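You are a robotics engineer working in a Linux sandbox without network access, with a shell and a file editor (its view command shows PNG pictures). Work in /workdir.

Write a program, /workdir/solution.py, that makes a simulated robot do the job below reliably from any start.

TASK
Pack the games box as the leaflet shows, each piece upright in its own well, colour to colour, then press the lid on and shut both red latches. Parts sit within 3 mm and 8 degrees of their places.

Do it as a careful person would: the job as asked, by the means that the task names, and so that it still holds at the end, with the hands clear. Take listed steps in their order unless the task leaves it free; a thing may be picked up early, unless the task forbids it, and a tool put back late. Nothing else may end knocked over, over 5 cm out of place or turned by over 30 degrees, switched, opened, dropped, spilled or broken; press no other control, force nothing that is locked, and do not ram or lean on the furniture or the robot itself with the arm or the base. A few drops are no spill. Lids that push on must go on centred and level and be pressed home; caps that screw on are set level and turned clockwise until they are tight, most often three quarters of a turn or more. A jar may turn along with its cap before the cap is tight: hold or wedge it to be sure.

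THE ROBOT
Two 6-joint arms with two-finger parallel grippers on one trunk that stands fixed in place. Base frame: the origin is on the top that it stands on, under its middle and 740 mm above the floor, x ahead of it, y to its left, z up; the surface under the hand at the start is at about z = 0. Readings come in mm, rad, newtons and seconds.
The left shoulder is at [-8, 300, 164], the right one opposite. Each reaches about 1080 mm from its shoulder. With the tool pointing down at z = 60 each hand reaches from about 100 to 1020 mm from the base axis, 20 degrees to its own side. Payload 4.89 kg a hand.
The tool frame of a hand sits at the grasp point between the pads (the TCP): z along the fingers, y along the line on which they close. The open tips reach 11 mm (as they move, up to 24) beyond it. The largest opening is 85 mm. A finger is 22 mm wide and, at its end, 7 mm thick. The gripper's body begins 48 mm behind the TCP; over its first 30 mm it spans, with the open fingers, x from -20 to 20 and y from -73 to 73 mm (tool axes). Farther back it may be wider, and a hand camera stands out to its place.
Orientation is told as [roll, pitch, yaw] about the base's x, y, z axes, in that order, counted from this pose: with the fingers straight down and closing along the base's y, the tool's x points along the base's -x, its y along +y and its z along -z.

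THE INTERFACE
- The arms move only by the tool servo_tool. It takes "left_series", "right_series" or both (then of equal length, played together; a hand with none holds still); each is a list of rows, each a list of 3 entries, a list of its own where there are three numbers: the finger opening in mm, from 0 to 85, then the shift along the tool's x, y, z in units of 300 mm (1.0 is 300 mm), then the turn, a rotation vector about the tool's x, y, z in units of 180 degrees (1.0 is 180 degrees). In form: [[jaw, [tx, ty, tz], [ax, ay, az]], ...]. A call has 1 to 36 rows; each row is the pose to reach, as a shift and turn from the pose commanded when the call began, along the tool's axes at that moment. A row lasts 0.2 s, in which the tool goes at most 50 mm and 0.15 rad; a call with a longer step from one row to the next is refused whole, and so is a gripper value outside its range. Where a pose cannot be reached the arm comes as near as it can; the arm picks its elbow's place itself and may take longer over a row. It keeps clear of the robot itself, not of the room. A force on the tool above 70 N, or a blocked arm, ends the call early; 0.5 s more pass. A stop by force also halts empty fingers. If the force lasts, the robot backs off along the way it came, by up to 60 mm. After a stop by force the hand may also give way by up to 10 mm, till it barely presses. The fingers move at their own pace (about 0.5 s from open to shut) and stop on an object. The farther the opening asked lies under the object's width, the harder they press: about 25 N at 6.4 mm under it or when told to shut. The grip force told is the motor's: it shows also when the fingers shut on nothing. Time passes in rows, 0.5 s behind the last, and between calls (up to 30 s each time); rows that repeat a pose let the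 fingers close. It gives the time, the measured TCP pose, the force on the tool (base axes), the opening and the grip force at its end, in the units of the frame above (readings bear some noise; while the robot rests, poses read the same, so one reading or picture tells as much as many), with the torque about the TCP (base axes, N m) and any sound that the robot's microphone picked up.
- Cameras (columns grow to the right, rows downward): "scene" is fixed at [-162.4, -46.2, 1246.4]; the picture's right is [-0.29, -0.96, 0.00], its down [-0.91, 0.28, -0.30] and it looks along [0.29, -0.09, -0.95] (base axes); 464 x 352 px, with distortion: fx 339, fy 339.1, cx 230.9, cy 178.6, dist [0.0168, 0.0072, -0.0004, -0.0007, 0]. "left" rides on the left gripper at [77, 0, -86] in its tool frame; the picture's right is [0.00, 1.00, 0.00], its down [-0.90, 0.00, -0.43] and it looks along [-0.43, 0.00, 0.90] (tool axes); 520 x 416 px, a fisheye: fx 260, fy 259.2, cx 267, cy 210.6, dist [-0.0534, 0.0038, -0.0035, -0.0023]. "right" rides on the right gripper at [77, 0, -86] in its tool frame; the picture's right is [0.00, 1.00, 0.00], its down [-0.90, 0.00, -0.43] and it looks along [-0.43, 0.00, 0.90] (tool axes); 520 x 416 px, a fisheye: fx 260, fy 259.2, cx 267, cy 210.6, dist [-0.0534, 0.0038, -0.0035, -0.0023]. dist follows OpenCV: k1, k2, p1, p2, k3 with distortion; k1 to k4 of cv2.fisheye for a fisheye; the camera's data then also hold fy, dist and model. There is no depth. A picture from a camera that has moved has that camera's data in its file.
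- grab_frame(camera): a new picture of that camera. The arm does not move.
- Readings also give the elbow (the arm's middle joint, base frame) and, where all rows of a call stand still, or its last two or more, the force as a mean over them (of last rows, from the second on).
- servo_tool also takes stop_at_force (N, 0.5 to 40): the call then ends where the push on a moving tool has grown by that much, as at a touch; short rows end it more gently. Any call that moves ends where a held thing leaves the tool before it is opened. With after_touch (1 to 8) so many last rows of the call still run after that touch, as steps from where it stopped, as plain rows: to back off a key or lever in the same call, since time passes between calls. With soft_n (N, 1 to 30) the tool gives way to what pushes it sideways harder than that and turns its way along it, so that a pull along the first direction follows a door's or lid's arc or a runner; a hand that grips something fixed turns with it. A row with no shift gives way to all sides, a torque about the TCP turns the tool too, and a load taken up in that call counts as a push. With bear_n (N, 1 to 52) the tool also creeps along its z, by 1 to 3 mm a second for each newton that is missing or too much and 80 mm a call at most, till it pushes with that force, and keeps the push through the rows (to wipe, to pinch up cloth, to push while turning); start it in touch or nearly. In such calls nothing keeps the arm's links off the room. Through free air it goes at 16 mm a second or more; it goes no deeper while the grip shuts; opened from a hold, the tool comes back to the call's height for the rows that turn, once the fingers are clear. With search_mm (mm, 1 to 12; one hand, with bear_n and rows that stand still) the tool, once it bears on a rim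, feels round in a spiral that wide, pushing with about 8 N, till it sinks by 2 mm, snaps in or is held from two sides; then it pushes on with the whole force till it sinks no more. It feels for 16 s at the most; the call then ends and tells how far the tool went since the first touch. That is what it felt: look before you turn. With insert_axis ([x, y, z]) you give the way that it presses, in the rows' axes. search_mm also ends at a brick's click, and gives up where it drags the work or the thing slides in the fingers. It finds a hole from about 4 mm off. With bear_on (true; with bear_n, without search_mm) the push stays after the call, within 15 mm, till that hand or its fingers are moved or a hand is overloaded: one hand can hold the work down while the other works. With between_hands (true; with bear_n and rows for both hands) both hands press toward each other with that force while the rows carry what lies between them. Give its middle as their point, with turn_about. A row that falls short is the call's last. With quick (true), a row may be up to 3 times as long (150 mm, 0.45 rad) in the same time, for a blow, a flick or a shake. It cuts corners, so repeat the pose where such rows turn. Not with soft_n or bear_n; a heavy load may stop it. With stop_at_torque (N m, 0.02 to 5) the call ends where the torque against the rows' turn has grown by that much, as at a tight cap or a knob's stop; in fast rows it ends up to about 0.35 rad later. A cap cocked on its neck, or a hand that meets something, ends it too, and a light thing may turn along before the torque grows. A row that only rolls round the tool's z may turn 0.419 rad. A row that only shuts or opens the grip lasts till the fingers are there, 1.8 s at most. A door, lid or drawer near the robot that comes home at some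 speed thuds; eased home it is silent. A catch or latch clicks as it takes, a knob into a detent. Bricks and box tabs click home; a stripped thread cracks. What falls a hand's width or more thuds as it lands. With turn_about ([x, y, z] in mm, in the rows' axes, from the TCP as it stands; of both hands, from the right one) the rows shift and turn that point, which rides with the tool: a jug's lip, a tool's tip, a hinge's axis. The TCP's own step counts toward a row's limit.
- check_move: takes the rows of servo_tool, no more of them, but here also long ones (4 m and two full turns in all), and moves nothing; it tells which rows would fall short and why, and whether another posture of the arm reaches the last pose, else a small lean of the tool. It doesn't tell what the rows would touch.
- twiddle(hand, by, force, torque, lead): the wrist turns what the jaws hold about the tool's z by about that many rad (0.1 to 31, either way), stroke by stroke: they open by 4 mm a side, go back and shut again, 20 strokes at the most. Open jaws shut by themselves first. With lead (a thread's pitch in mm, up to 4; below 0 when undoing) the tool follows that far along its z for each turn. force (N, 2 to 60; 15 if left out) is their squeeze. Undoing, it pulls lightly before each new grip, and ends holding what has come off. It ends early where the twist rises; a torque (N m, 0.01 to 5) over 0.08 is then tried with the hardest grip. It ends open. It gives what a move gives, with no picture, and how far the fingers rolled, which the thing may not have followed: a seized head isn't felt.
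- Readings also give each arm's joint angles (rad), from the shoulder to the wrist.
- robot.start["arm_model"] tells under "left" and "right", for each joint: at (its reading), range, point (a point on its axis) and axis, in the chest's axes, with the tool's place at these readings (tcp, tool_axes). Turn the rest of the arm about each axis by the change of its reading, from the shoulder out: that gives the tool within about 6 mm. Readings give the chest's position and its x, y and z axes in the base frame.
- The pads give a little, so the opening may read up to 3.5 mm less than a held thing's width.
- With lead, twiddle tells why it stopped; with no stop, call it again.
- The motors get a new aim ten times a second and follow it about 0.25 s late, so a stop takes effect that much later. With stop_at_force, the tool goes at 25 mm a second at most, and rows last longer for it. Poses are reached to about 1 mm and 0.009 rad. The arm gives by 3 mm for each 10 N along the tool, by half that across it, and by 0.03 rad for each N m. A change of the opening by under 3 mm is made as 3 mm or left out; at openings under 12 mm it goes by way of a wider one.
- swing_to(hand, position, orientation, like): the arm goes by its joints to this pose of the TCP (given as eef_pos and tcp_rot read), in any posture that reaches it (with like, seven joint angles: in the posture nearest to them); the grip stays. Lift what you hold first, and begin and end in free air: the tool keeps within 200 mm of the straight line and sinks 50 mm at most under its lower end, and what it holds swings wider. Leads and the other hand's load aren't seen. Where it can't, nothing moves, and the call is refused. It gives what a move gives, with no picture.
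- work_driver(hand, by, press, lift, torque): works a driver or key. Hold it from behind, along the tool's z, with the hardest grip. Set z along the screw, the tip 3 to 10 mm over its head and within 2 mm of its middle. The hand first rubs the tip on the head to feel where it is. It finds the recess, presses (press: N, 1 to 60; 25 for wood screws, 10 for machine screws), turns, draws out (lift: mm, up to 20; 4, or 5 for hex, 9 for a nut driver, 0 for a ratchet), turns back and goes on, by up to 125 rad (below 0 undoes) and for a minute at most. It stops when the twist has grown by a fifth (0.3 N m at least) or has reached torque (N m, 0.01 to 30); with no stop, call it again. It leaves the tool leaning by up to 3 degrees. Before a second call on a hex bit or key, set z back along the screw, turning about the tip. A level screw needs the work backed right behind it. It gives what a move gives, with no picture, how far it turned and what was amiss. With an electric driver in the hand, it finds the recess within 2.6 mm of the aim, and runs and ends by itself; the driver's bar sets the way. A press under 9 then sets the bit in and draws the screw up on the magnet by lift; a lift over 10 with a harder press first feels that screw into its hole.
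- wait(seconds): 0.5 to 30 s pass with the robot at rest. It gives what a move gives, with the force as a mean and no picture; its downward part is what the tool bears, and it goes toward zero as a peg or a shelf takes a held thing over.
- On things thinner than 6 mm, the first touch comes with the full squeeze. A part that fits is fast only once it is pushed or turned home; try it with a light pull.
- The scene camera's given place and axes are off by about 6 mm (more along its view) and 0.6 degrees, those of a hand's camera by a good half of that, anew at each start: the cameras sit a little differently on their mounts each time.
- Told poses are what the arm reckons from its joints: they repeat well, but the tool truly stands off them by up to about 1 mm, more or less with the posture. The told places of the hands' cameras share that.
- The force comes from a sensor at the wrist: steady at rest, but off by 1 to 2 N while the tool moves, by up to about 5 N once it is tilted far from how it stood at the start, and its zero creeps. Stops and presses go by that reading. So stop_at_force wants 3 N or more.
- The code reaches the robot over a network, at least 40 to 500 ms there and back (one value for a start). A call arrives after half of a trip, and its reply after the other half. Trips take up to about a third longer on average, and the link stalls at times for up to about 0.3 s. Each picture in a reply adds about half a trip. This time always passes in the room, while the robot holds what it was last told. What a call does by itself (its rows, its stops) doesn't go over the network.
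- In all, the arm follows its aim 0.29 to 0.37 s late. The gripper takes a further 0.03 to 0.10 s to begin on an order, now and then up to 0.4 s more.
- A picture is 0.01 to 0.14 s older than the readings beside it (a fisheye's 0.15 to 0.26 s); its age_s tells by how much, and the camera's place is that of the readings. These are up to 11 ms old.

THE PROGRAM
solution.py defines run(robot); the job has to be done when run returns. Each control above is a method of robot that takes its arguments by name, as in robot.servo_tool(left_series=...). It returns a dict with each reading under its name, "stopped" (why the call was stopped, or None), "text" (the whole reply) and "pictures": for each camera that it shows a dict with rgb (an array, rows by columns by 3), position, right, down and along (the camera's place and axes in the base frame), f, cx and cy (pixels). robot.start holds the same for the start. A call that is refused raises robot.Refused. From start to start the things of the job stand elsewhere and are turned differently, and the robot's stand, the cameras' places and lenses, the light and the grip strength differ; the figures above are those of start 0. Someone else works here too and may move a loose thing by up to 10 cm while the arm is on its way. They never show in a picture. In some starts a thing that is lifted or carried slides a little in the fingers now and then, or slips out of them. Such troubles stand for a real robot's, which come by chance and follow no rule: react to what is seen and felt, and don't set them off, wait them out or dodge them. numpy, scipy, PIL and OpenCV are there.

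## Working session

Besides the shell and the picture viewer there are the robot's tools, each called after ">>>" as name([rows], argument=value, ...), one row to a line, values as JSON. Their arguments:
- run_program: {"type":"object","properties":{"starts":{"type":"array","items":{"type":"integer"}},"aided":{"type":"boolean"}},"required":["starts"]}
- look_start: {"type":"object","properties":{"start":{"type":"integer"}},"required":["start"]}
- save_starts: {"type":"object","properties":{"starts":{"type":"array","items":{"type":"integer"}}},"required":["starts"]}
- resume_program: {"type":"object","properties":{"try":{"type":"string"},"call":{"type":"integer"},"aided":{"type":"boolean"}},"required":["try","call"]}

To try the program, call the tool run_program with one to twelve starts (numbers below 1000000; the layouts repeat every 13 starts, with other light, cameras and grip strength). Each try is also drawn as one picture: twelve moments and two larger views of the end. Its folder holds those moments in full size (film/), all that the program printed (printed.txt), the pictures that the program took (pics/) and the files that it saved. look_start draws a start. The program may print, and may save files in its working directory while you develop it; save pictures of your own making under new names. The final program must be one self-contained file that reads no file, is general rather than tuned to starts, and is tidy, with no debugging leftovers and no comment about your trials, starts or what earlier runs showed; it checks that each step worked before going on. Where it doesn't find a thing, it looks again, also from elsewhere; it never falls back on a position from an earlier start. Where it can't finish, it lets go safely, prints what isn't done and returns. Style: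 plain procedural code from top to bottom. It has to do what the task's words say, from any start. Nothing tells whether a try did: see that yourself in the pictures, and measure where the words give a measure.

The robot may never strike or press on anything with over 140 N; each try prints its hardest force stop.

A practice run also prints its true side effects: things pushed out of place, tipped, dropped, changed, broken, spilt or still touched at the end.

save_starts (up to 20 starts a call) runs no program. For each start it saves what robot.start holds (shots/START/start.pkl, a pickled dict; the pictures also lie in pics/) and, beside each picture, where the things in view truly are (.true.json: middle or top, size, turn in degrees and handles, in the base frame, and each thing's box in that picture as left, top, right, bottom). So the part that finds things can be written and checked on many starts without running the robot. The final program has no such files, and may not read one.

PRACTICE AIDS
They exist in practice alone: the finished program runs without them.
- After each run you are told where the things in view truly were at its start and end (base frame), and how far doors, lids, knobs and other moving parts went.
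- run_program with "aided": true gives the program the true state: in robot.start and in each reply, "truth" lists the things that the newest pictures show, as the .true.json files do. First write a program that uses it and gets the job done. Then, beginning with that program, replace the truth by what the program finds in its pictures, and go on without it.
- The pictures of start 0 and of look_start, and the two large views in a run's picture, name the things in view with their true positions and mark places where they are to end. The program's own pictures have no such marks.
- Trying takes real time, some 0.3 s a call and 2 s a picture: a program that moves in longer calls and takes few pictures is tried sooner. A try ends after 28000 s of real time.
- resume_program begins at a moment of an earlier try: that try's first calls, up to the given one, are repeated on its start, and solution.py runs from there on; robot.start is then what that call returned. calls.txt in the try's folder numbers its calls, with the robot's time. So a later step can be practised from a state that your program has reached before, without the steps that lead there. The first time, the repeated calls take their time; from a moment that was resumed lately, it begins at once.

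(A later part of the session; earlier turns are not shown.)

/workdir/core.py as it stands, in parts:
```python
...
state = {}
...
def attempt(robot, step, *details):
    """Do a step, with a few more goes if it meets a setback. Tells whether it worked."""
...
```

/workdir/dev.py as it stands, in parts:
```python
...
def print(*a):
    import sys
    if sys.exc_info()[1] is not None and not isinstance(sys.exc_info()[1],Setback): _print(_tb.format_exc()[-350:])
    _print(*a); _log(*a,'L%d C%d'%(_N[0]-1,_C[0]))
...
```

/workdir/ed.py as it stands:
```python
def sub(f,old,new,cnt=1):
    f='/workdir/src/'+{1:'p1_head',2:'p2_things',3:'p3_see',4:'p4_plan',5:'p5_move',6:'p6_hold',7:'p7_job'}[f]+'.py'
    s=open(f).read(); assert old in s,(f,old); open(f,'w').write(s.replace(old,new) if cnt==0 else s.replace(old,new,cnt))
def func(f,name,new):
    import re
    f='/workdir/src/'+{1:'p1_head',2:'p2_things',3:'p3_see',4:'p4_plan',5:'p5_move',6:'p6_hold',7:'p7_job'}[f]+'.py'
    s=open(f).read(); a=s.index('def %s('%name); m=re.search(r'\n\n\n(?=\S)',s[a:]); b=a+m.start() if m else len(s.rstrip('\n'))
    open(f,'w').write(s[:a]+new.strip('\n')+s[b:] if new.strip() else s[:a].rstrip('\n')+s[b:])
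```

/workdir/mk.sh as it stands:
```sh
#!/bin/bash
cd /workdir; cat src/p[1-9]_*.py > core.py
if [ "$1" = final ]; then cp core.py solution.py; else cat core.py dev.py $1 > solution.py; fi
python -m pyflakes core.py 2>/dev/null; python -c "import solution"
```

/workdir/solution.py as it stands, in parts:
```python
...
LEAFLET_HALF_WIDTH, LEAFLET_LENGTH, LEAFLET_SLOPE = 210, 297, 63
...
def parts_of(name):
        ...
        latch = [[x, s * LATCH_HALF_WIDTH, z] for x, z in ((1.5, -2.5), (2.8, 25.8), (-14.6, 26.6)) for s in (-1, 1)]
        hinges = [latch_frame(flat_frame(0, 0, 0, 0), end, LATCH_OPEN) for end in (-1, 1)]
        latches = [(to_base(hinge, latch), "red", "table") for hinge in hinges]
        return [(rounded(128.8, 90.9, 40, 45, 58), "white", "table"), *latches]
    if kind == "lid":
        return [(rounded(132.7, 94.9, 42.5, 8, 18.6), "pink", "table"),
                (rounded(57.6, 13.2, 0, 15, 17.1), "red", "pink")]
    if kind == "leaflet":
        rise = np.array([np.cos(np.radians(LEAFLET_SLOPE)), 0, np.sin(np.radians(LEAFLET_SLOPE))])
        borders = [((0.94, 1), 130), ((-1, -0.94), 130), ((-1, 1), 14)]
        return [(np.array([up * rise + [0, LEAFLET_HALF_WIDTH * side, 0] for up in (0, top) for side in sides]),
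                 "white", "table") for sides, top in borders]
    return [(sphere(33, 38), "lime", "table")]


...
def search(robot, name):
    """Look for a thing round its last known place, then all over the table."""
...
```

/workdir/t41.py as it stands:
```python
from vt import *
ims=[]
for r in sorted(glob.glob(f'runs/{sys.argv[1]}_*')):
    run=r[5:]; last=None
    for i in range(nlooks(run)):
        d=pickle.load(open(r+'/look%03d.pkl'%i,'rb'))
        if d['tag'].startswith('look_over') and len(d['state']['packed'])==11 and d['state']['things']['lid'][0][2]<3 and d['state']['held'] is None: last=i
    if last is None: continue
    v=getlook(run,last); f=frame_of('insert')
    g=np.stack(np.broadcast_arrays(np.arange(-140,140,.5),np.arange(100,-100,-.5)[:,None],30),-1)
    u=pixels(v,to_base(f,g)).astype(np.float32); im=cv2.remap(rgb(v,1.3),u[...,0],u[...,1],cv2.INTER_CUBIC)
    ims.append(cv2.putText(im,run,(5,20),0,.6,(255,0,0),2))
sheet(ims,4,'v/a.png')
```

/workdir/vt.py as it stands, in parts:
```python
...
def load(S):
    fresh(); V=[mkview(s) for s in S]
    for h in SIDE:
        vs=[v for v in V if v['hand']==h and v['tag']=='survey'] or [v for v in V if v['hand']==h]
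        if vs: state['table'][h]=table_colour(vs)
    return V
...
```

>>> run_program(starts=[61,62,63,64,65,66,67,68,69,70,71,72])

```text
start 61: the program ran to its end; ended at 803 s after 519 calls; force stops 0; side effects: none; picture: runs/049_start61/film.png
truly, at the start (base frame, mm): games box middle [275.0, 146.0, 29.0], turned -90.0 degrees; wooden insert middle [505.0, -211.0, 19.0], turned -150.0 degrees; pawn middle [208.0, -212.0, 20.0], turned 16.0 degrees; pawn middle [173.0, -158.0, 20.0], turned 99.0 degrees; pawn middle [230.0, -299.0, 20.0], turned 124.0 degrees; pawn middle [365.0, -29.0, 20.0], turned -119.0 degrees; die middle [422.0, -16.0, 11.0], turned 65.0 degrees; counter tub middle [142.0, -243.0, 17.0], turned -121.0 degrees; die middle [190.0, -342.0, 11.0], turned 98.0 degrees; counter tub middle [263.0, -129.0, 17.0], turned -154.0 degrees; sand timer middle [422.0, 118.0, 21.0], turned 140.0 degrees; card pack middle [182.0, -97.0, 21.0], turned -139.0 degrees; dice shaker middle [138.0, -9.0, 20.0], turned 167.0 degrees; games box lid middle [309.0, 451.0, 10.0], turned -178.0 degrees; games box leaflet middle [584.0, 170.0, 133.0], turned -90.0 degrees; games box left latch middle [274.0, 299.0, 32.0], turned to 118.0 degrees (shut 0.0, open 120.0)
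truly, at the end (base frame, mm): games box lid middle [275.0, 146.0, 55.0], turned -89.0 degrees; games box right latch middle [276.0, 12.0, 54.0], turned to -0.0 degrees (shut 0.0, open 120.0); games box left latch middle [274.0, 280.0, 54.0], turned to -0.0 degrees (shut 0.0, open 120.0); games box leaflet middle [584.0, 170.0, 133.0], turned -90.0 degrees
truly, parts that move: games box left latch turns from 0 (shut) to 120 (open) degrees: 118 at the start, -0 to 118.7 on the way, -0 at the end; games box right latch turns from 0 (shut) to 120 (open) degrees: 118 at the start, -0 to 118.5 on the way, -0 at the end
The box is packed, its lid is on and both latches are shut.
cpu 99 looks 62 calls 519

start 62: the program ran to its end; ended at 762 s after 532 calls; force stops 0; side effects: none; picture: runs/049_start62/film.png
truly, at the start (base frame, mm): games box middle [286.0, 16.0, 29.0], turned -88.0 degrees; wooden insert middle [461.0, -321.0, 19.0], turned -81.0 degrees; pawn middle [58.0, -69.0, 20.0], turned -123.0 degrees; pawn middle [100.0, -163.0, 20.0], turned -161.0 degrees; pawn middle [263.0, -244.0, 20.0], turned 28.0 degrees; pawn middle [203.0, -372.0, 20.0], turned -153.0 degrees; die middle [155.0, -16.0, 11.0], turned -73.0 degrees; counter tub middle [283.0, -333.0, 17.0], turned 100.0 degrees; die middle [432.0, -90.0, 11.0], turned -160.0 degrees; counter tub middle [426.0, -22.0, 17.0], turned -64.0 degrees; sand timer middle [14.0, -233.0, 21.0], turned 80.0 degrees; card pack middle [232.0, -175.0, 21.0], turned 84.0 degrees; dice shaker middle [312.0, -207.0, 20.0], turned 79.0 degrees; games box lid middle [311.0, 322.0, 10.0], turned -176.0 degrees; games box leaflet middle [585.0, 89.0, 133.0], turned -90.0 degrees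; games box right latch middle [291.0, -137.0, 32.0], turned to 118.0 degrees (shut 0.0, open 120.0)
truly, at the end (base frame, mm): games box lid middle [286.0, 14.0, 55.0], turned -88.0 degrees; games box left latch middle [282.0, 148.0, 54.0], turned to -0.0 degrees (shut 0.0, open 120.0); games box right latch middle [291.0, -120.0, 54.0], turned to -0.0 degrees (shut 0.0, open 120.0); games box leaflet middle [585.0, 89.0, 133.0], turned -90.0 degrees
truly, parts that move: games box right latch turns from 0 (shut) to 120 (open) degrees: 118 at the start, -0 to 118.4 on the way, -0 at the end; games box left latch turns from 0 (shut) to 120 (open) degrees: 118 at the start, -0 to 118.6 on the way, -0 at the end
The box is packed, its lid is on and both latches are shut.
cpu 80 looks 61 calls 532

start 63: the program ran to its end; ended at 761 s after 515 calls; force stops 0; side effects: none; picture: runs/049_start63/film.png
truly, at the start (base frame, mm): games box middle [293.0, 90.0, 29.0], turned -90.0 degrees; wooden insert middle [435.0, -205.0, 19.0], turned -91.0 degrees; pawn middle [109.0, -147.0, 20.0], turned -2.0 degrees; pawn middle [159.0, -62.0, 20.0], turned -95.0 degrees; pawn middle [224.0, -113.0, 20.0], turned 152.0 degrees; pawn middle [23.0, -176.0, 20.0], turned 105.0 degrees; die middle [282.0, -270.0, 11.0], turned 39.0 degrees; counter tub middle [446.0, -15.0, 17.0], turned 52.0 degrees; die middle [269.0, -133.0, 11.0], turned -79.0 degrees; counter tub middle [172.0, -158.0, 17.0], turned -11.0 degrees; sand timer middle [205.0, -301.0, 21.0], turned 117.0 degrees; card pack middle [135.0, 16.0, 21.0], turned 113.0 degrees; dice shaker middle [303.0, -195.0, 20.0], turned -116.0 degrees; games box lid middle [328.0,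 395.0, 10.0], turned -178.0 degrees; games box leaflet middle [580.0, 185.0, 133.0], turned -89.0 degrees; games box right latch middle [293.0, -62.0, 32.0], turned to 118.0 degrees (shut 0.0, open 120.0)
truly, at the end (base frame, mm): games box lid middle [294.0, 89.0, 55.0], turned -90.0 degrees; games box left latch middle [294.0, 224.0, 54.0], turned to -0.0 degrees (shut 0.0, open 120.0); games box right latch middle [293.0, -45.0, 54.0], turned to -0.0 degrees (shut 0.0, open 120.0); games box leaflet middle [580.0, 185.0, 133.0], turned -89.0 degrees
truly, parts that move: games box right latch turns from 0 (shut) to 120 (open) degrees: 118 at the start, -0 to 118.5 on the way, -0 at the end; games box left latch turns from 0 (shut) to 120 (open) degrees: 118 at the start, -0 to 118.6 on the way, -0 at the end
The box is packed, its lid is on and both latches are shut.
cpu 92 looks 61 calls 515

start 64: the program ran to its end; ended at 957 s after 536 calls; force stops 0; side effects: none; picture: runs/049_start64/film.png
truly, at the start (base frame, mm): games box middle [268.0, 121.0, 29.0], turned -89.0 degrees; wooden insert middle [448.0, -201.0, 19.0], turned -89.0 degrees; pawn middle [418.0, 46.0, 20.0], turned 149.0 degrees; pawn middle [114.0, -208.0, 20.0], turned -20.0 degrees; pawn middle [161.0, -368.0, 20.0], turned -101.0 degrees; pawn middle [290.0, -110.0, 20.0], turned 11.0 degrees; die middle [228.0, -264.0, 11.0], turned -1.0 degrees; counter tub middle [341.0, -107.0, 17.0], turned -12.0 degrees; die middle [151.0, -141.0, 11.0], turned -75.0 degrees; counter tub middle [163.0, -193.0, 17.0], turned -8.0 degrees; card pack middle [415.0, 117.0, 21.0], turned 168.0 degrees; dice shaker middle [221.0, -92.0, 20.0], turned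 -48.0 degrees; games box lid middle [298.0, 426.0, 10.0], turned -177.0 degrees; games box leaflet middle [586.0, 223.0, 133.0], turned -90.0 degrees; cedar block middle [385.0, -720.0, 9.0], turned 98.0 degrees; tennis ball middle [310.0, -350.0, 38.0], turned 87.0 degrees
truly, at the end (base frame, mm): games box lid middle [271.0, 123.0, 55.0], turned -90.0 degrees; games box left latch middle [271.0, 257.0, 54.0], turned to -0.0 degrees (shut 0.0, open 120.0); games box right latch middle [271.0, -12.0, 54.0], turned to -0.0 degrees (shut 0.0, open 120.0); games box leaflet middle [586.0, 223.0, 133.0], turned -90.0 degrees
truly, parts that move: games box right latch turns from 0 (shut) to 120 (open) degrees: 118 at the start, -0 to 119.5 on the way, -0 at the end; games box left latch turns from 0 (shut) to 120 (open) degrees: 118 at the start, -0 to 119.8 on the way, -0 at the end
The box is packed, its lid is on and both latches are shut.
cpu 83 looks 62 calls 536

start 65: the program ran to its end; ended at 762 s after 513 calls; force stops 0; side effects: none; picture: runs/049_start65/film.png
truly, at the start (base frame, mm): games box middle [200.0, 97.0, 29.0], turned 108.0 degrees; wooden insert middle [491.0, -269.0, 19.0], turned -37.0 degrees; pawn middle [209.0, -344.0, 20.0], turned -93.0 degrees; pawn middle [236.0, -115.0, 20.0], turned -90.0 degrees; pawn middle [246.0, -205.0, 20.0], turned 142.0 degrees; pawn middle [411.0, 100.0, 20.0], turned -169.0 degrees; die middle [40.0, -155.0, 11.0], turned 27.0 degrees; counter tub middle [179.0, -178.0, 17.0], turned -19.0 degrees; die middle [225.0, -390.0, 11.0], turned -116.0 degrees; counter tub middle [164.0, -329.0, 17.0], turned -20.0 degrees; sand timer middle [363.0, -37.0, 21.0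], turned 81.0 degrees; card pack middle [427.0, -19.0, 21.0], turned 151.0 degrees; dice shaker middle [225.0, -286.0, 20.0], turned -5.0 degrees; games box lid middle [313.0, 409.0, 10.0], turned -172.0 degrees; cedar block middle [385.0, -770.0, 9.0], turned 98.0 degrees; linen box lid middle [190.0, -712.0, 10.0], turned -180.0 degrees
truly, at the end (base frame, mm): games box lid middle [199.0, 98.0, 55.0], turned 109.0 degrees; games box left latch middle [242.0, -29.0, 54.0], turned to -0.0 degrees (shut 0.0, open 120.0); games box right latch middle [156.0, 225.0, 54.0], turned to -0.0 degrees (shut 0.0, open 120.0); games box leaflet middle [582.0, 119.0, 133.0], turned -90.0 degrees
truly, parts that move: games box left latch turns from 0 (shut) to 120 (open) degrees: 118.1 at the start, -0 to 118.7 on the way, -0 at the end; games box right latch turns from 0 (shut) to 120 (open) degrees: 118.1 at the start, -0 to 118.5 on the way, -0 at the end
The box is packed, its lid is on and both latches are shut.
cpu 81 looks 62 calls 513

start 66: the program ran to its end; ended at 896 s after 540 calls; force stops 0; side effects: none; picture: runs/049_start66/film.png
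truly, at the start (base frame, mm): games box middle [225.0, 89.0, 29.0], turned 9.0 degrees; wooden insert middle [532.0, -212.0, 19.0], turned -177.0 degrees; pawn middle [140.0, -202.0, 20.0], turned -179.0 degrees; pawn middle [451.0, -35.0, 20.0], turned 92.0 degrees; pawn middle [72.0, -239.0, 20.0], turned -100.0 degrees; pawn middle [339.0, -106.0, 20.0], turned 18.0 degrees; counter tub middle [429.0, 24.0, 17.0], turned -95.0 degrees; die middle [233.0, -136.0, 11.0], turned -82.0 degrees; counter tub middle [159.0, -134.0, 17.0], turned 87.0 degrees; sand timer middle [389.0, 279.0, 21.0], turned -170.0 degrees; card pack middle [157.0, -259.0, 21.0], turned -57.0 degrees; dice shaker middle [295.0, -203.0, 20.0], turned 99.0 degrees; games box lid middle [312.0, 436.0, 10.0], turned -177.0 degrees; games box leaflet middle [586.0, 175.0, 133.0], turned -90.0 degrees; games box right latch middle [375.0, 113.0, 32.0], turned to 118.1 degrees (shut 0.0, open 120.0); tennis ball middle [284.0, -339.0, 38.0], turned 124.0 degrees
truly, at the end (base frame, mm): games box lid middle [225.0, 108.0, 55.0], turned -172.0 degrees; games box left latch middle [92.0, 88.0, 54.0], turned to -0.0 degrees (shut 0.0, open 120.0); games box right latch middle [358.0, 128.0, 54.0], turned to -0.0 degrees (shut 0.0, open 120.0); games box leaflet middle [586.0, 175.0, 133.0], turned -90.0 degrees
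truly, parts that move: games box right latch turns from 0 (shut) to 120 (open) degrees: 118.1 at the start, -0 to 118.9 on the way, -0 at the end; games box left latch turns from 0 (shut) to 120 (open) degrees: 118.1 at the start, -0 to 118.7 on the way, -0 at the end
The box is packed, its lid is on and both latches are shut.
cpu 97 looks 63 calls 540

start 67: the program ran to its end; ended at 872 s after 566 calls; force stops 0; side effects: none; picture: runs/049_start67/film.png
truly, at the start (base frame, mm): games box middle [255.0, 159.0, 29.0], turned -90.0 degrees; wooden insert middle [559.0, -199.0, 19.0], turned -20.0 degrees; pawn middle [242.0, -110.0, 20.0], turned 28.0 degrees; pawn middle [76.0, -187.0, 20.0], turned 72.0 degrees; pawn middle [235.0, -184.0, 20.0], turned -176.0 degrees; pawn middle [53.0, 63.0, 20.0], turned -41.0 degrees; die middle [392.0, 204.0, 11.0], turned -165.0 degrees; counter tub middle [188.0, -71.0, 17.0], turned 175.0 degrees; die middle [6.0, -243.0, 11.0], turned -161.0 degrees; counter tub middle [389.0, -19.0, 17.0], turned 164.0 degrees; sand timer middle [176.0, -10.0, 21.0], turned 120.0 degrees; card pack middle [407.0, 96.0, 21.0], turned 16.0 degrees; games box lid middle [292.0, 464.0, 10.0], turned -178.0 degrees; games box leaflet middle [580.0, 139.0, 133.0], turned -88.0 degrees; games box left latch middle [256.0, 312.0, 32.0], turned to 118.0 degrees (shut 0.0, open 120.0); fan rotor middle [355.0, 655.0, 7.0], turned -90.0 degrees
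truly, at the end (base frame, mm): games box lid middle [256.0, 161.0, 55.0], turned -90.0 degrees; games box left latch middle [256.0, 295.0, 54.0], turned to -0.0 degrees (shut 0.0, open 120.0); games box right latch middle [256.0, 26.0, 54.0], turned to -0.0 degrees (shut 0.0, open 120.0); games box leaflet middle [580.0, 139.0, 133.0], turned -88.0 degrees
truly, parts that move: games box left latch turns from 0 (shut) to 120 (open) degrees: 118 at the start, -0 to 118.8 on the way, -0 at the end; games box right latch turns from 0 (shut) to 120 (open) degrees: 118 at the start, -0 to 118.6 on the way, -0 at the end
Setback: the second die slipped out of the fingers
The box is packed, its lid is on and both latches are shut.
cpu 91 looks 67 calls 566

start 68: the program ran to its end; ended at 752 s after 523 calls; force stops 0; side effects: none; picture: runs/049_start68/film.png
truly, at the start (base frame, mm): games box middle [251.0, 45.0, 29.0], turned -92.0 degrees; wooden insert middle [517.0, -343.0, 19.0], turned -164.0 degrees; pawn middle [141.0, -142.0, 20.0], turned 140.0 degrees; pawn middle [202.0, -305.0, 20.0], turned 121.0 degrees; pawn middle [397.0, -71.0, 20.0], turned 19.0 degrees; pawn middle [-11.0, -267.0, 20.0], turned -51.0 degrees; die middle [365.0, -145.0, 11.0], turned -154.0 degrees; counter tub middle [28.0, -109.0, 17.0], turned 3.0 degrees; die middle [264.0, -389.0, 11.0], turned 4.0 degrees; counter tub middle [33.0, -182.0, 17.0], turned -155.0 degrees; sand timer middle [242.0, -195.0, 21.0], turned -179.0 degrees; card pack middle [204.0, -400.0, 21.0], turned -84.0 degrees; dice shaker middle [292.0, -209.0, 20.0], turned 100.0 degrees; games box lid middle [298.0, 349.0, 10.0], turned 180.0 degrees; games box leaflet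 middle [571.0, 98.0, 133.0], turned -90.0 degrees; tennis ball middle [304.0, -488.0, 38.0], turned 62.0 degrees
truly, at the end (base frame, mm): games box lid middle [251.0, 44.0, 55.0], turned -93.0 degrees; games box left latch middle [257.0, 178.0, 54.0], turned to -0.0 degrees (shut 0.0, open 120.0); games box right latch middle [244.0, -90.0, 54.0], turned to -0.0 degrees (shut 0.0, open 120.0); games box leaflet middle [571.0, 98.0, 133.0], turned -90.0 degrees
truly, parts that move: games box right latch turns from 0 (shut) to 120 (open) degrees: 118 at the start, -0 to 118.5 on the way, -0 at the end; games box left latch turns from 0 (shut) to 120 (open) degrees: 118 at the start, -0 to 118.7 on the way, -0 at the end
The box is packed, its lid is on and both latches are shut.
cpu 89 looks 62 calls 523

start 69: the program ran to its end; ended at 828 s after 555 calls; force stops 0; side effects: none; picture: runs/049_start69/film.png
truly, at the start (base frame, mm): games box middle [276.0, 120.0, 29.0], turned -90.0 degrees; wooden insert middle [530.0, -213.0, 19.0], turned -55.0 degrees; pawn middle [231.0, -183.0, 20.0], turned 109.0 degrees; pawn middle [200.0, -73.0, 20.0], turned -31.0 degrees; pawn middle [66.0, -42.0, 20.0], turned 0.0 degrees; pawn middle [144.0, -49.0, 20.0], turned 98.0 degrees; die middle [96.0, 138.0, 11.0], turned -3.0 degrees; counter tub middle [273.0, -268.0, 17.0], turned -15.0 degrees; die middle [29.0, -132.0, 11.0], turned -55.0 degrees; counter tub middle [94.0, 87.0, 17.0], turned -65.0 degrees; sand timer middle [404.0, 145.0, 21.0], turned 77.0 degrees; card pack middle [43.0, -230.0, 21.0], turned -86.0 degrees; dice shaker middle [342.0, -121.0, 20.0], turned -142.0 degrees; games box lid middle [310.0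, 425.0, 10.0], turned -178.0 degrees; games box leaflet middle [564.0, 172.0, 133.0], turned -90.0 degrees; games box left latch middle [276.0, 272.0, 32.0], turned to 118.0 degrees (shut 0.0, open 120.0)
truly, at the end (base frame, mm): games box lid middle [277.0, 119.0, 55.0], turned -90.0 degrees; games box left latch middle [276.0, 253.0, 54.0], turned to -0.0 degrees (shut 0.0, open 120.0); games box right latch middle [277.0, -16.0, 54.0], turned to -0.0 degrees (shut 0.0, open 120.0); games box leaflet middle [564.0, 172.0, 133.0], turned -90.0 degrees
truly, parts that move: games box left latch turns from 0 (shut) to 120 (open) degrees: 118 at the start, -0 to 118.8 on the way, -0 at the end; games box right latch turns from 0 (shut) to 120 (open) degrees: 118 at the start, -0 to 118.6 on the way, -0 at the end
Setback: the lid slipped out of the fingers
The box is packed, its lid is on and both latches are shut.
cpu 86 looks 68 calls 555

start 70: the program ran to its end; ended at 744 s after 520 calls; force stops 0; side effects: none; picture: runs/049_start70/film.png
truly, at the start (base frame, mm): games box middle [263.0, 160.0, 29.0], turned -92.0 degrees; wooden insert middle [542.0, -217.0, 19.0], turned -99.0 degrees; pawn middle [445.0, 114.0, 20.0], turned 15.0 degrees; pawn middle [143.0, -209.0, 20.0], turned -87.0 degrees; die middle [363.0, -180.0, 11.0], turned 128.0 degrees; counter tub middle [393.0, 144.0, 17.0], turned 40.0 degrees; die middle [142.0, -37.0, 11.0], turned -133.0 degrees; counter tub middle [257.0, -183.0, 17.0], turned 174.0 degrees; sand timer middle [-31.0, -221.0, 21.0], turned -63.0 degrees; card pack middle [287.0, -23.0, 21.0], turned 9.0 degrees; dice shaker middle [369.0, -83.0, 20.0], turned -144.0 degrees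; games box lid middle [306.0, 464.0, 10.0], turned -180.0 degrees; games box leaflet middle [581.0, 150.0, 133.0], turned -89.0 degrees; tennis ball middle [343.0, -380.0, 38.0], turned 56.0 degrees; ball dish middle [343.0, -380.0, 15.0], turned -124.0 degrees; games box left latch middle [267.0, 313.0, 32.0], turned to 118.0 degrees (shut 0.0, open 120.0)
truly, at the end (base frame, mm): games box lid middle [264.0, 161.0, 55.0], turned -92.0 degrees; games box left latch middle [268.0, 295.0, 54.0], turned to -0.0 degrees (shut 0.0, open 120.0); games box right latch middle [260.0, 26.0, 54.0], turned to -0.0 degrees (shut 0.0, open 120.0); games box leaflet middle [581.0, 150.0, 133.0], turned -89.0 degrees
truly, parts that move: games box left latch turns from 0 (shut) to 120 (open) degrees: 118 at the start, -0 to 118.6 on the way, -0 at the end; games box right latch turns from 0 (shut) to 120 (open) degrees: 118 at the start, -0 to 118.4 on the way, -0 at the end
The box is packed, its lid is on and both latches are shut.
cpu 80 looks 63 calls 520

start 71: the program ran to its end; ended at 858 s after 579 calls; force stops 0; side effects: none; picture: runs/049_start71/film.png
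truly, at the start (base frame, mm): games box middle [303.0, 182.0, 29.0], turned -180.0 degrees; wooden insert middle [535.0, -228.0, 19.0], turned 143.0 degrees; pawn middle [284.0, -120.0, 20.0], turned -81.0 degrees; pawn middle [55.0, -105.0, 20.0], turned 114.0 degrees; pawn middle [141.0, -142.0, 20.0], turned 30.0 degrees; pawn middle [207.0, 3.0, 20.0], turned -179.0 degrees; die middle [365.0, -219.0, 11.0], turned -48.0 degrees; counter tub middle [86.0, 21.0, 17.0], turned 97.0 degrees; die middle [180.0, -253.0, 11.0], turned 141.0 degrees; counter tub middle [66.0, -197.0, 17.0], turned -39.0 degrees; sand timer middle [382.0, 5.0, 21.0], turned 35.0 degrees; card pack middle [208.0, -115.0, 21.0], turned 108.0 degrees; dice shaker middle [292.0, -14.0, 20.0], turned -59.0 degrees; games box lid middle [281.0, 408.0, 10.0], turned -179.0 degrees; games box leaflet middle [549.0, 158.0, 133.0], turned -91.0 degrees; games box left latch middle [456.0, 182.0, 33.0], turned to 117.8 degrees (shut 0.0, open 120.0)
truly, at the end (base frame, mm): games box middle [302.0, 181.0, 29.0], turned -180.0 degrees; wooden insert middle [302.0, 181.0, 23.0], turned -180.0 degrees; pawn middle [368.0, 229.0, 28.0], turned -96.0 degrees; pawn middle [324.0, 228.0, 28.0], turned 69.0 degrees; pawn middle [279.0, 227.0, 28.0], turned 30.0 degrees; pawn middle [236.0, 227.0, 28.0], turned -73.0 degrees; die middle [384.0, 181.0, 19.0], turned -90.0 degrees; counter tub middle [347.0, 182.0, 24.0], turned -52.0 degrees; die middle [219.0, 180.0, 19.0], turned -90.0 degrees; counter tub middle [257.0, 181.0, 24.0], turned -8.0 degrees; sand timer middle [372.0, 136.0, 28.0], turned 156.0 degrees; card pack middle [306.0, 135.0, 29.0], turned -180.0 degrees; dice shaker middle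 [236.0, 136.0, 27.0], turned -6.0 degrees; games box lid middle [302.0, 181.0, 55.0], turned -179.0 degrees; games box right latch middle [168.0, 180.0, 54.0], turned to -0.0 degrees (shut 0.0, open 120.0); games box left latch middle [436.0, 182.0, 54.0], turned to -0.0 degrees (shut 0.0, open 120.0)
truly, parts that move: games box left latch turns from 0 (shut) to 120 (open) degrees: 117.8 at the start, -0 to 118.2 on the way, -0 at the end; games box right latch turns from 0 (shut) to 120 (open) degrees: 118.1 at the start, -0 to 118.6 on the way, -0 at the end
Setback: the shaker is not to be seen in its place
The box is packed, its lid is on and both latches are shut.
cpu 111 looks 70 calls 579

start 72: the program ran to its end; ended at 829 s after 548 calls; force stops 0; side effects: none; picture: runs/049_start72/film.png
truly, at the start (base frame, mm): games box middle [304.0, 222.0, 29.0], turned 170.0 degrees; wooden insert middle [485.0, -189.0, 19.0], turned -165.0 degrees; pawn middle [232.0, 81.0, 20.0], turned 66.0 degrees; pawn middle [334.0, -40.0, 20.0], turned -95.0 degrees; pawn middle [236.0, -250.0, 20.0], turned -57.0 degrees; pawn middle [231.0, -201.0, 20.0], turned -97.0 degrees; die middle [211.0, -103.0, 11.0], turned -19.0 degrees; counter tub middle [272.0, -32.0, 17.0], turned 86.0 degrees; die middle [297.0, -213.0, 11.0], turned 96.0 degrees; counter tub middle [379.0, -15.0, 17.0], turned -129.0 degrees; sand timer middle [195.0, 7.0, 21.0], turned 71.0 degrees; card pack middle [332.0, -128.0, 21.0], turned -81.0 degrees; dice shaker middle [162.0, -235.0, 20.0], turned 94.0 degrees; games box lid middle [317.0, 462.0, 10.0], turned 176.0 degrees; games box leaflet middle [578.0, 172.0, 133.0], turned -90.0 degrees; games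 box left latch middle [454.0, 196.0, 32.0], turned to 118.1 degrees (shut 0.0, open 120.0)
truly, at the end (base frame, mm): games box middle [304.0, 222.0, 29.0], turned 171.0 degrees; wooden insert middle [304.0, 221.0, 23.0], turned 171.0 degrees; games box lid middle [304.0, 222.0, 55.0], turned 171.0 degrees; games box left latch middle [437.0, 200.0, 54.0], turned to -0.0 degrees (shut 0.0, open 120.0); games box right latch middle [172.0, 244.0, 54.0], turned to -0.0 degrees (shut 0.0, open 120.0); games box leaflet middle [578.0, 172.0, 133.0], turned -90.0 degrees; fan grille middle [230.0, 655.0, 20.0], turned -90.0 degrees; fan rotor middle [355.0, 655.0, 7.0], turned -90.0 degrees
truly, parts that move: games box left latch turns from 0 (shut) to 120 (open) degrees: 118.1 at the start, -0 to 118.9 on the way, -0 at the end; games box right latch turns from 0 (shut) to 120 (open) degrees: 118.1 at the start, -0 to 118.6 on the way, -0 at the end
The box is packed, its lid is on and both latches are shut.
cpu 94 looks 65 calls 548
```

```bash
cd /workdir; python t41.py 049; python - <<'E'
import cv2
a=cv2.imread('/workdir/v/a.png'); cv2.imwrite('/workdir/v/a.png',cv2.resize(a,None,fx=.6,fy=.6,interpolation=cv2.INTER_AREA))
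E
for s in 67 69 71; do echo == $s; grep -B2 -A3 Setback runs/049_start$s/log.txt | cut -c1-160; done
```

```text
== 67
  250 take second die left [   6.6 -243.9   36.9 -159.5   -0.3    0.2] w22.3 dx0.2 L21 C142
  252       stopped stopped in row 4 (left hand): the held thing left the tool; the commanded pose is now the measured one call 145
  254 Setback: the second die slipped out of the fingers L21 C145
  260 search second die (7.0,-242.3,0.0,109.5) L22
  282 examine second die [   7.  -242.4   11. ] tilt 0 L26 C169
  296 take second die left [   6.6 -242.6   36.9   20.9   -0.1    0.1] w22.0 dx-0.3 L27 C178
== 69
  650 take lid left [325.7 424.8  33.8   1.8  -0.    0. ] w26.6 dx15.7 L54 C432
  662       stopped stopped in row 1 (left hand): the held thing left the tool; the commanded pose is now the measured one call 444
  662 Setback: the lid slipped out of the fingers L55 C444
  668 search lid (268.0,118.4,58.0,90.6) L56
  694 examine lid [268.3 119.7  63.4] tilt 4 L60 C468
  712 take lid left [266.9 119.7  88.2  90.8   0.2  -3.9] w26.6 dx-0.0 L61 C480
== 71
  430 take red pawn right [ 283.1 -119.7   40.    75.    -0.1   -0.5] w14.0 dx0.5 L35 C293
  448 lower -0.6 at [368.7 228.8  48.   60.1   0.    0. ] miss [0.2 0.2] L36
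  458 Setback: the shaker is not to be seen in its place L38 C316
  465 search shaker (266.3,-109.9,0.0,47.2) L39
  492 examine shaker [ 266.9 -110.    20. ] tilt 0 L43 C338
  526 take shaker right [ 267.1 -110.8   41.4  175.9   -0.    -0.4] w33.5 dx-0.2 L44 C351
```

View /workdir/v/a.png

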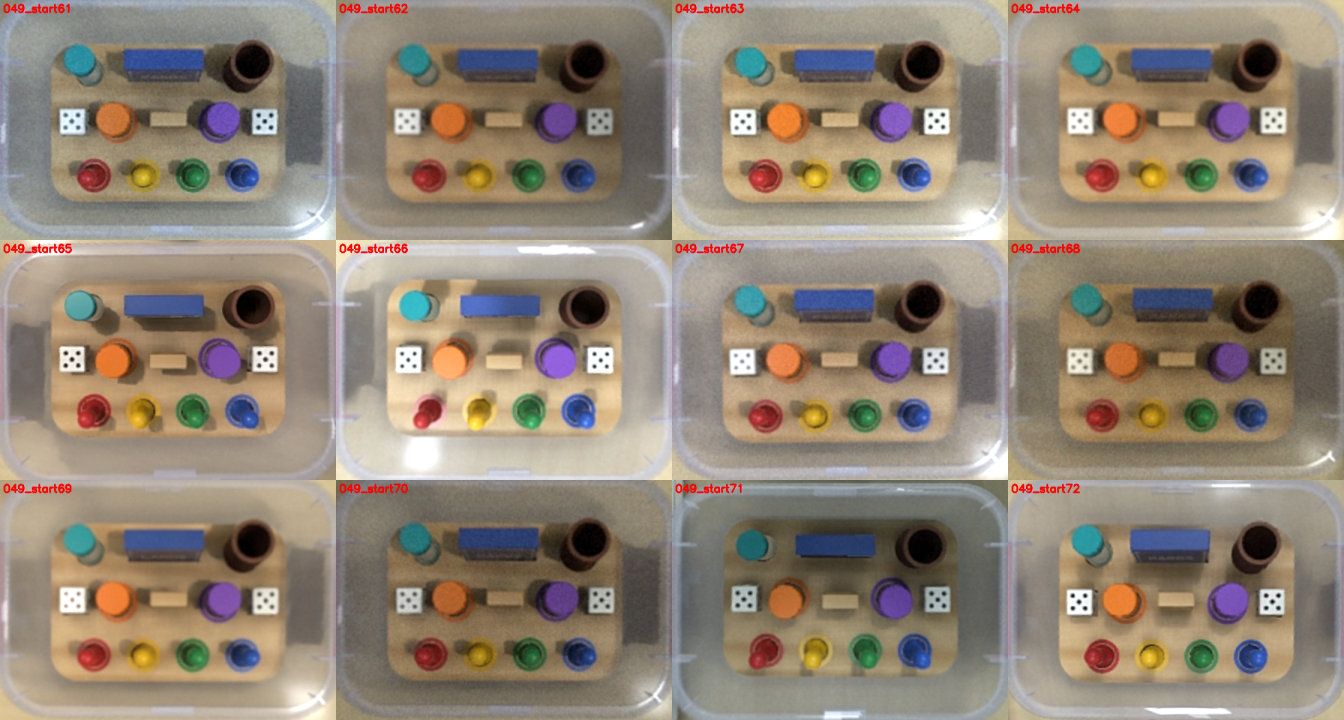

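```bash
cd /workdir && python - <<'E'
import glob,pickle
for f in sorted(glob.glob('runs/049_*/look*.pkl')):
    d=pickle.load(open(f,'rb'))
    if d['tag']=='look_over<pack_piece': print(f,d['tag'])
E
cat res.sh; cat e30.py | head -30; grep -n "take blue\|take orange" runs/048_start49/log.txt
```

```text
#!/bin/bash
# res.sh RUN LOOK experiment.py : experiment defines go(robot)
cd /workdir; python - "$@" <<'P'
import sys,pickle,glob,base64,zlib
d=pickle.load(open(glob.glob(f'runs/{sys.argv[1]}*')[0]+'/look%03d.pkl'%int(sys.argv[2]),'rb'))
print('call',d['calls'],d['tag'])
open('/tmp/res.py','w').write(open(sys.argv[3]).read()+'''
def _run(robot):
    import base64,zlib
    state.update(_pk.loads(zlib.decompress(base64.b64decode(%r)))); state['reading']=robot.start; state.setdefault('examined',[]); _C[0]=%d
    go(robot)
'''%(base64.b64encode(zlib.compress(pickle.dumps(d['state']))),d['calls']))
P
./mk.sh /tmp/res.py
def go(robot):
    state['daring']=0
    for n in _NAMES:
        print(n,attempt(robot,pack_piece,n))
11:  279 take orange tub right [ 283.2 -336.3   42.2  -59.7   12.1    0.4] w26.8 dx-5.6 L23 C177
13:  313 take blue pawn right [ 205.2 -369.8   41.9   45.    30.2    0.3] w14.0 dx-17.5 L26 C201
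19:  428 take blue pawn left [ 202.5 -371.    41.3 -114.4  -12.1   -0.1] w14.0 dx7.1 L37 C270
```

```bash
cd /workdir && cat > e31.py <<'E'
def go(robot):
    state['daring']=0
    print(state['packed'])
    print(attempt(robot,pack_piece,'blue pawn'))
E
./res.sh 048_start49 25 e31.py
```

```text
call 192 pack_piece<attempt
```

>>> resume_program(try="048_start49", call=192)

```text
start 49: the program ran to its end; ended at 348 s after 35 calls; force stops 0; side effects: none; picture: runs/050_start49/film.png
truly, at the start (base frame, mm): games box middle [286.0, 15.0, 29.0], turned -88.0 degrees; wooden insert middle [461.0, -321.0, 19.0], turned -81.0 degrees; pawn middle [100.0, -163.0, 20.0], turned -161.0 degrees; pawn middle [263.0, -245.0, 20.0], turned 28.0 degrees; pawn middle [203.0, -373.0, 20.0], turned -153.0 degrees; die middle [155.0, -16.0, 11.0], turned -73.0 degrees; counter tub middle [283.0, -334.0, 17.0], turned 100.0 degrees; die middle [432.0, -90.0, 11.0], turned -160.0 degrees; counter tub middle [426.0, -22.0, 17.0], turned -64.0 degrees; sand timer middle [13.0, -233.0, 21.0], turned 80.0 degrees; card pack middle [232.0, -176.0, 21.0], turned 84.0 degrees; dice shaker middle [312.0, -207.0, 20.0], turned 79.0 degrees; games box lid middle [311.0, 321.0, 10.0], turned -176.0 degrees; games box leaflet middle [585.0, 89.0, 133.0], turned -90.0 degrees; games box left latch middle [281.0, 168.0, 32.0], turned to 118.0 degrees (shut 0.0, open 120.0); tennis ball middle [324.0, -511.0, 38.0], turned 85.0 degrees
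truly, at the end (base frame, mm): games box middle [286.0, 15.0, 29.0], turned -88.0 degrees; wooden insert middle [286.0, 15.0, 23.0], turned -88.0 degrees; pawn middle [58.0, -69.0, 20.0], turned -123.0 degrees; pawn middle [100.0, -163.0, 20.0], turned -161.0 degrees; pawn middle [263.0, -245.0, 20.0], turned 28.0 degrees; pawn middle [241.0, -52.0, 28.0], turned -151.0 degrees; die middle [288.0, -67.0, 19.0], turned 2.0 degrees; counter tub middle [285.0, 61.0, 25.0], turned -124.0 degrees; die middle [283.0, 98.0, 19.0], turned -88.0 degrees; counter tub middle [287.0, -30.0, 25.0], turned -108.0 degrees; sand timer middle [13.0, -233.0, 21.0], turned 80.0 degrees; card pack middle [232.0, -176.0, 21.0], turned 84.0 degrees; dice shaker middle [312.0, -207.0, 20.0], turned 79.0 degrees; games box lid middle [311.0, 321.0, 10.0], turned -176.0 degrees; games box right latch middle [291.0, -137.0, 32.0], turned to 118.2 degrees (shut 0.0, open 120.0); games box left latch middle [281.0, 168.0, 32.0], turned to 118.2 degrees (shut 0.0, open 120.0)
truly, parts that move: games box left latch turns from 0 (shut) to 120 (open) degrees: 118 at the start, 118 to 118.2 on the way, 118.2 at the end; games box right latch turns from 0 (shut) to 120 (open) degrees: 118 at the start, 118 to 118.2 on the way, 118.2 at the end
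['first die', 'second die', 'purple tub', 'orange tub']
True
cpu 6 looks 4 calls 227
```

```bash
cd /workdir && ./mk.sh final && python - <<'E'
import re
s=open('/workdir/solution.py').read()
L=s.split('\n')
for i,l in enumerate(L):
    if l.startswith('# ----'): print(i+1,l[-25:],[x=='' for x in L[i-3:i]],L[i+1]=='')
print('lines',len(L),'max',max(map(len,L)), 'tail',repr(s[-80:]))
print([l for l in L if re.search(r'\bopen\(|pickle|truth|import |print\(|trial|start \d|debug|TODO',l)])
print([l.strip() for l in L if '#' in l and not l.startswith('# ----')])
print([i+1 for i,l in enumerate(L) if l!=l.rstrip()])
E
python -m pyflakes solution.py; python -m pycodestyle --max-line-length=120 solution.py 2>&1 | head -20
```

```text
16 --------------- the robot [False, False, True] True
49 ---------------- geometry [False, True, True] True
142 -------------- the things [False, True, True] True
322 ---------------- pictures [False, False, True] True
560 ---------- finding things [False, True, True] True
792 ---- clearance and routes [False, False, False] True
939 ------------------ moving [False, False, True] True
1079 ----------- looking about [False, True, True] True
1197 - taking and setting down [False, True, True] True
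1558 ----------------- the job [False, True, True] True
lines 1864 max 120 tail 'e:\n        print("The box is packed, its lid is on and both latches are shut.")\n'
['import re', 'from itertools import product', 'import cv2', 'import numpy as np', 'from scipy.ndimage import gaussian_filter1d', 'from scipy.optimize import least_squares', 'from scipy.spatial.transform import Rotation', '            print("Setback:", trouble)', '        print("Not done:", ", ".join(unpacked + [label for label, _ in steps]))', '        print("The box is packed, its lid is on and both latches are shut.")']
['# Hand places (x, y, yaw) that overlook the table, and nearer ones for a search.', '# What is known at the moment: the last readings, the hand at work, the jaw orders, the', '# corrections of the camera mounts, the frames of the things seen and what the hand carries.', '# Colours as two tints relative to the table top, with the least and the most brightness.', "# The pieces in the leaflet's order: kind, colour and the place of the well in the insert.", '# Half length, half width, height and corner radius; the origin is the middle of the foot.', '# How a thing is held: its width there, the height of the finger tips, and how far off its middle at most.', '# By how much a fallen thing may be tipped over, and a piece also when it is propped up in the box.', "# The way of the finger tip's edge round a hinge while it shuts the latch: mm outward and upward."]
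[]
python3.13: No module named pycodestyle
python3.13: No module named pyflakes
```

```bash
cd /workdir && python - <<'E'
import glob
for k,f in enumerate(sorted(glob.glob('src/p[1-9]_*.py'))):
    s=open(f).read().strip('\n')+'\n'
    if s.startswith('# ----'): s='\n\n'+s
    elif k: s='\n'+s
    open(f,'w').write(s)
E
./mk.sh final; python - <<'E'
import ast,builtins,symtable
s=open('/workdir/solution.py').read(); L=s.split('\n')
print([(i+1,[x=='' for x in L[i-3:i]]) for i,l in enumerate(L) if l.startswith('# ----')])
import solution
top=symtable.symtable(s,'s','exec')
def walk(t):
    for sym in t.get_symbols():
        n=sym.get_name()
        if t is not top and sym.is_global() and not hasattr(solution,n) and not hasattr(builtins,n): print('undefined',t.get_name(),n)
    for c in t.get_children(): walk(c)
walk(top)
for f in ast.walk(ast.parse(s)):
    if isinstance(f,ast.FunctionDef):
        loads={n.id for n in ast.walk(f) if isinstance(n,ast.Name) and isinstance(n.ctx,ast.Load)}
        stores={n.id for n in ast.walk(f) if isinstance(n,ast.Name) and isinstance(n.ctx,ast.Store)}|{a.arg for a in f.args.args}
        for n in stores-loads-{'_'}: print('unused',f.name,n)
        for n in stores:
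            if hasattr(solution,n): print('shadows',f.name,n)
E
sed -n 132,150p solution.py
```

```text
[(16, [False, False, True]), (49, [False, True, True]), (142, [False, True, True]), (323, [False, True, True]), (561, [False, True, True]), (795, [False, True, True]), (943, [False, True, True]), (1083, [False, True, True]), (1201, [False, True, True]), (1562, [False, True, True])]
shadows parts_of rise
    nearest = np.full(points.shape[:-1], 1e3)
    for middle, axes, half, radius in solids:
        q = np.abs((points - middle) @ axes) - half
        x, y, z = q[..., 0] + radius, q[..., 1] + radius, q[..., 2]
        plan = np.hypot(np.maximum(x, 0), np.maximum(y, 0)) + np.minimum(np.maximum(x, y), 0) - radius
        gap = np.hypot(np.maximum(plan, 0), np.maximum(z, 0)) + np.minimum(np.maximum(plan, z), 0)
        nearest = np.minimum(nearest, gap)
    return nearest


# ---------------------------------------------------------------- the things

# Colours as two tints relative to the table top, with the least and the most brightness.
COLOURS = {
    "table": (0, 0, 0, 9), "wood": (0.06, 0.12, 0.25, 9), "brown": (0.23, 0.22, 0, 0.55),
    "white": (-0.05, -0.17, 0.45, 9), "pink": (0.025, -0.14, 0.5, 9), "red": (0.7, 0.35, 0.15, 9),
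    "orange": (0.42, 0.57, 0.28, 9), "yellow": (0.15, 0.65, 0.3, 9), "lime": (-0.17, 0.91, 0.2, 9),
    "green": (-0.48, 0.04, 0.12, 9), "teal": (-0.54, -0.54, 0.2, 9), "blue": (-0.18, -0.78, 0.12, 9),
    "purple": (0.15, -0.63, 0.2, 9),
```

```bash
cd /workdir && python - <<'E'
from ed import *
sub(2,'        rise = np.array([np.cos(np.radians(LEAFLET_SLOPE))','        slope = np.array([np.cos(np.radians(LEAFLET_SLOPE))')
sub(2,'up * rise +','up * slope +')
E
./mk.sh final; grep -n "slope" solution.py; md5sum solution.py; cp solution.py final_a.py; ls runs/049_start61 | grep -v look; ls runs/049_start61/pics | tail -6; cat runs/049_start61/pics/$(ls runs/049_start61/pics | grep json | tail -1) | tr -d ' \n' | cut -c1-500
```

```text
240:        slope = np.array([np.cos(np.radians(LEAFLET_SLOPE)), 0, np.sin(np.radians(LEAFLET_SLOPE))])
242:        return [(np.array([up * slope + [0, LEAFLET_HALF_WIDTH * side, 0] for up in (0, top) for side in sides]),
f4b92c4e3d20fee3c8094cec99fdfd42  solution.py
calls.txt
film
film.png
log.txt
pics
printed.txt
solution.py
537_left.json
537_left.png
554_right.json
554_right.png
565_right.json
565_right.png
{"position":[306.4,145.1,266.0],"right":[0.008,-1.0,-0.0005],"down":[-0.9032,-0.0074,0.4292],"along":[-0.4292,-0.003,-0.9032],"f":260.0,"cx":267.0,"cy":210.6,"fy":259.2,"dist":[-0.0534,0.0038,-0.0035,-0.0023],"model":"fisheye","age_s":0.224}
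```

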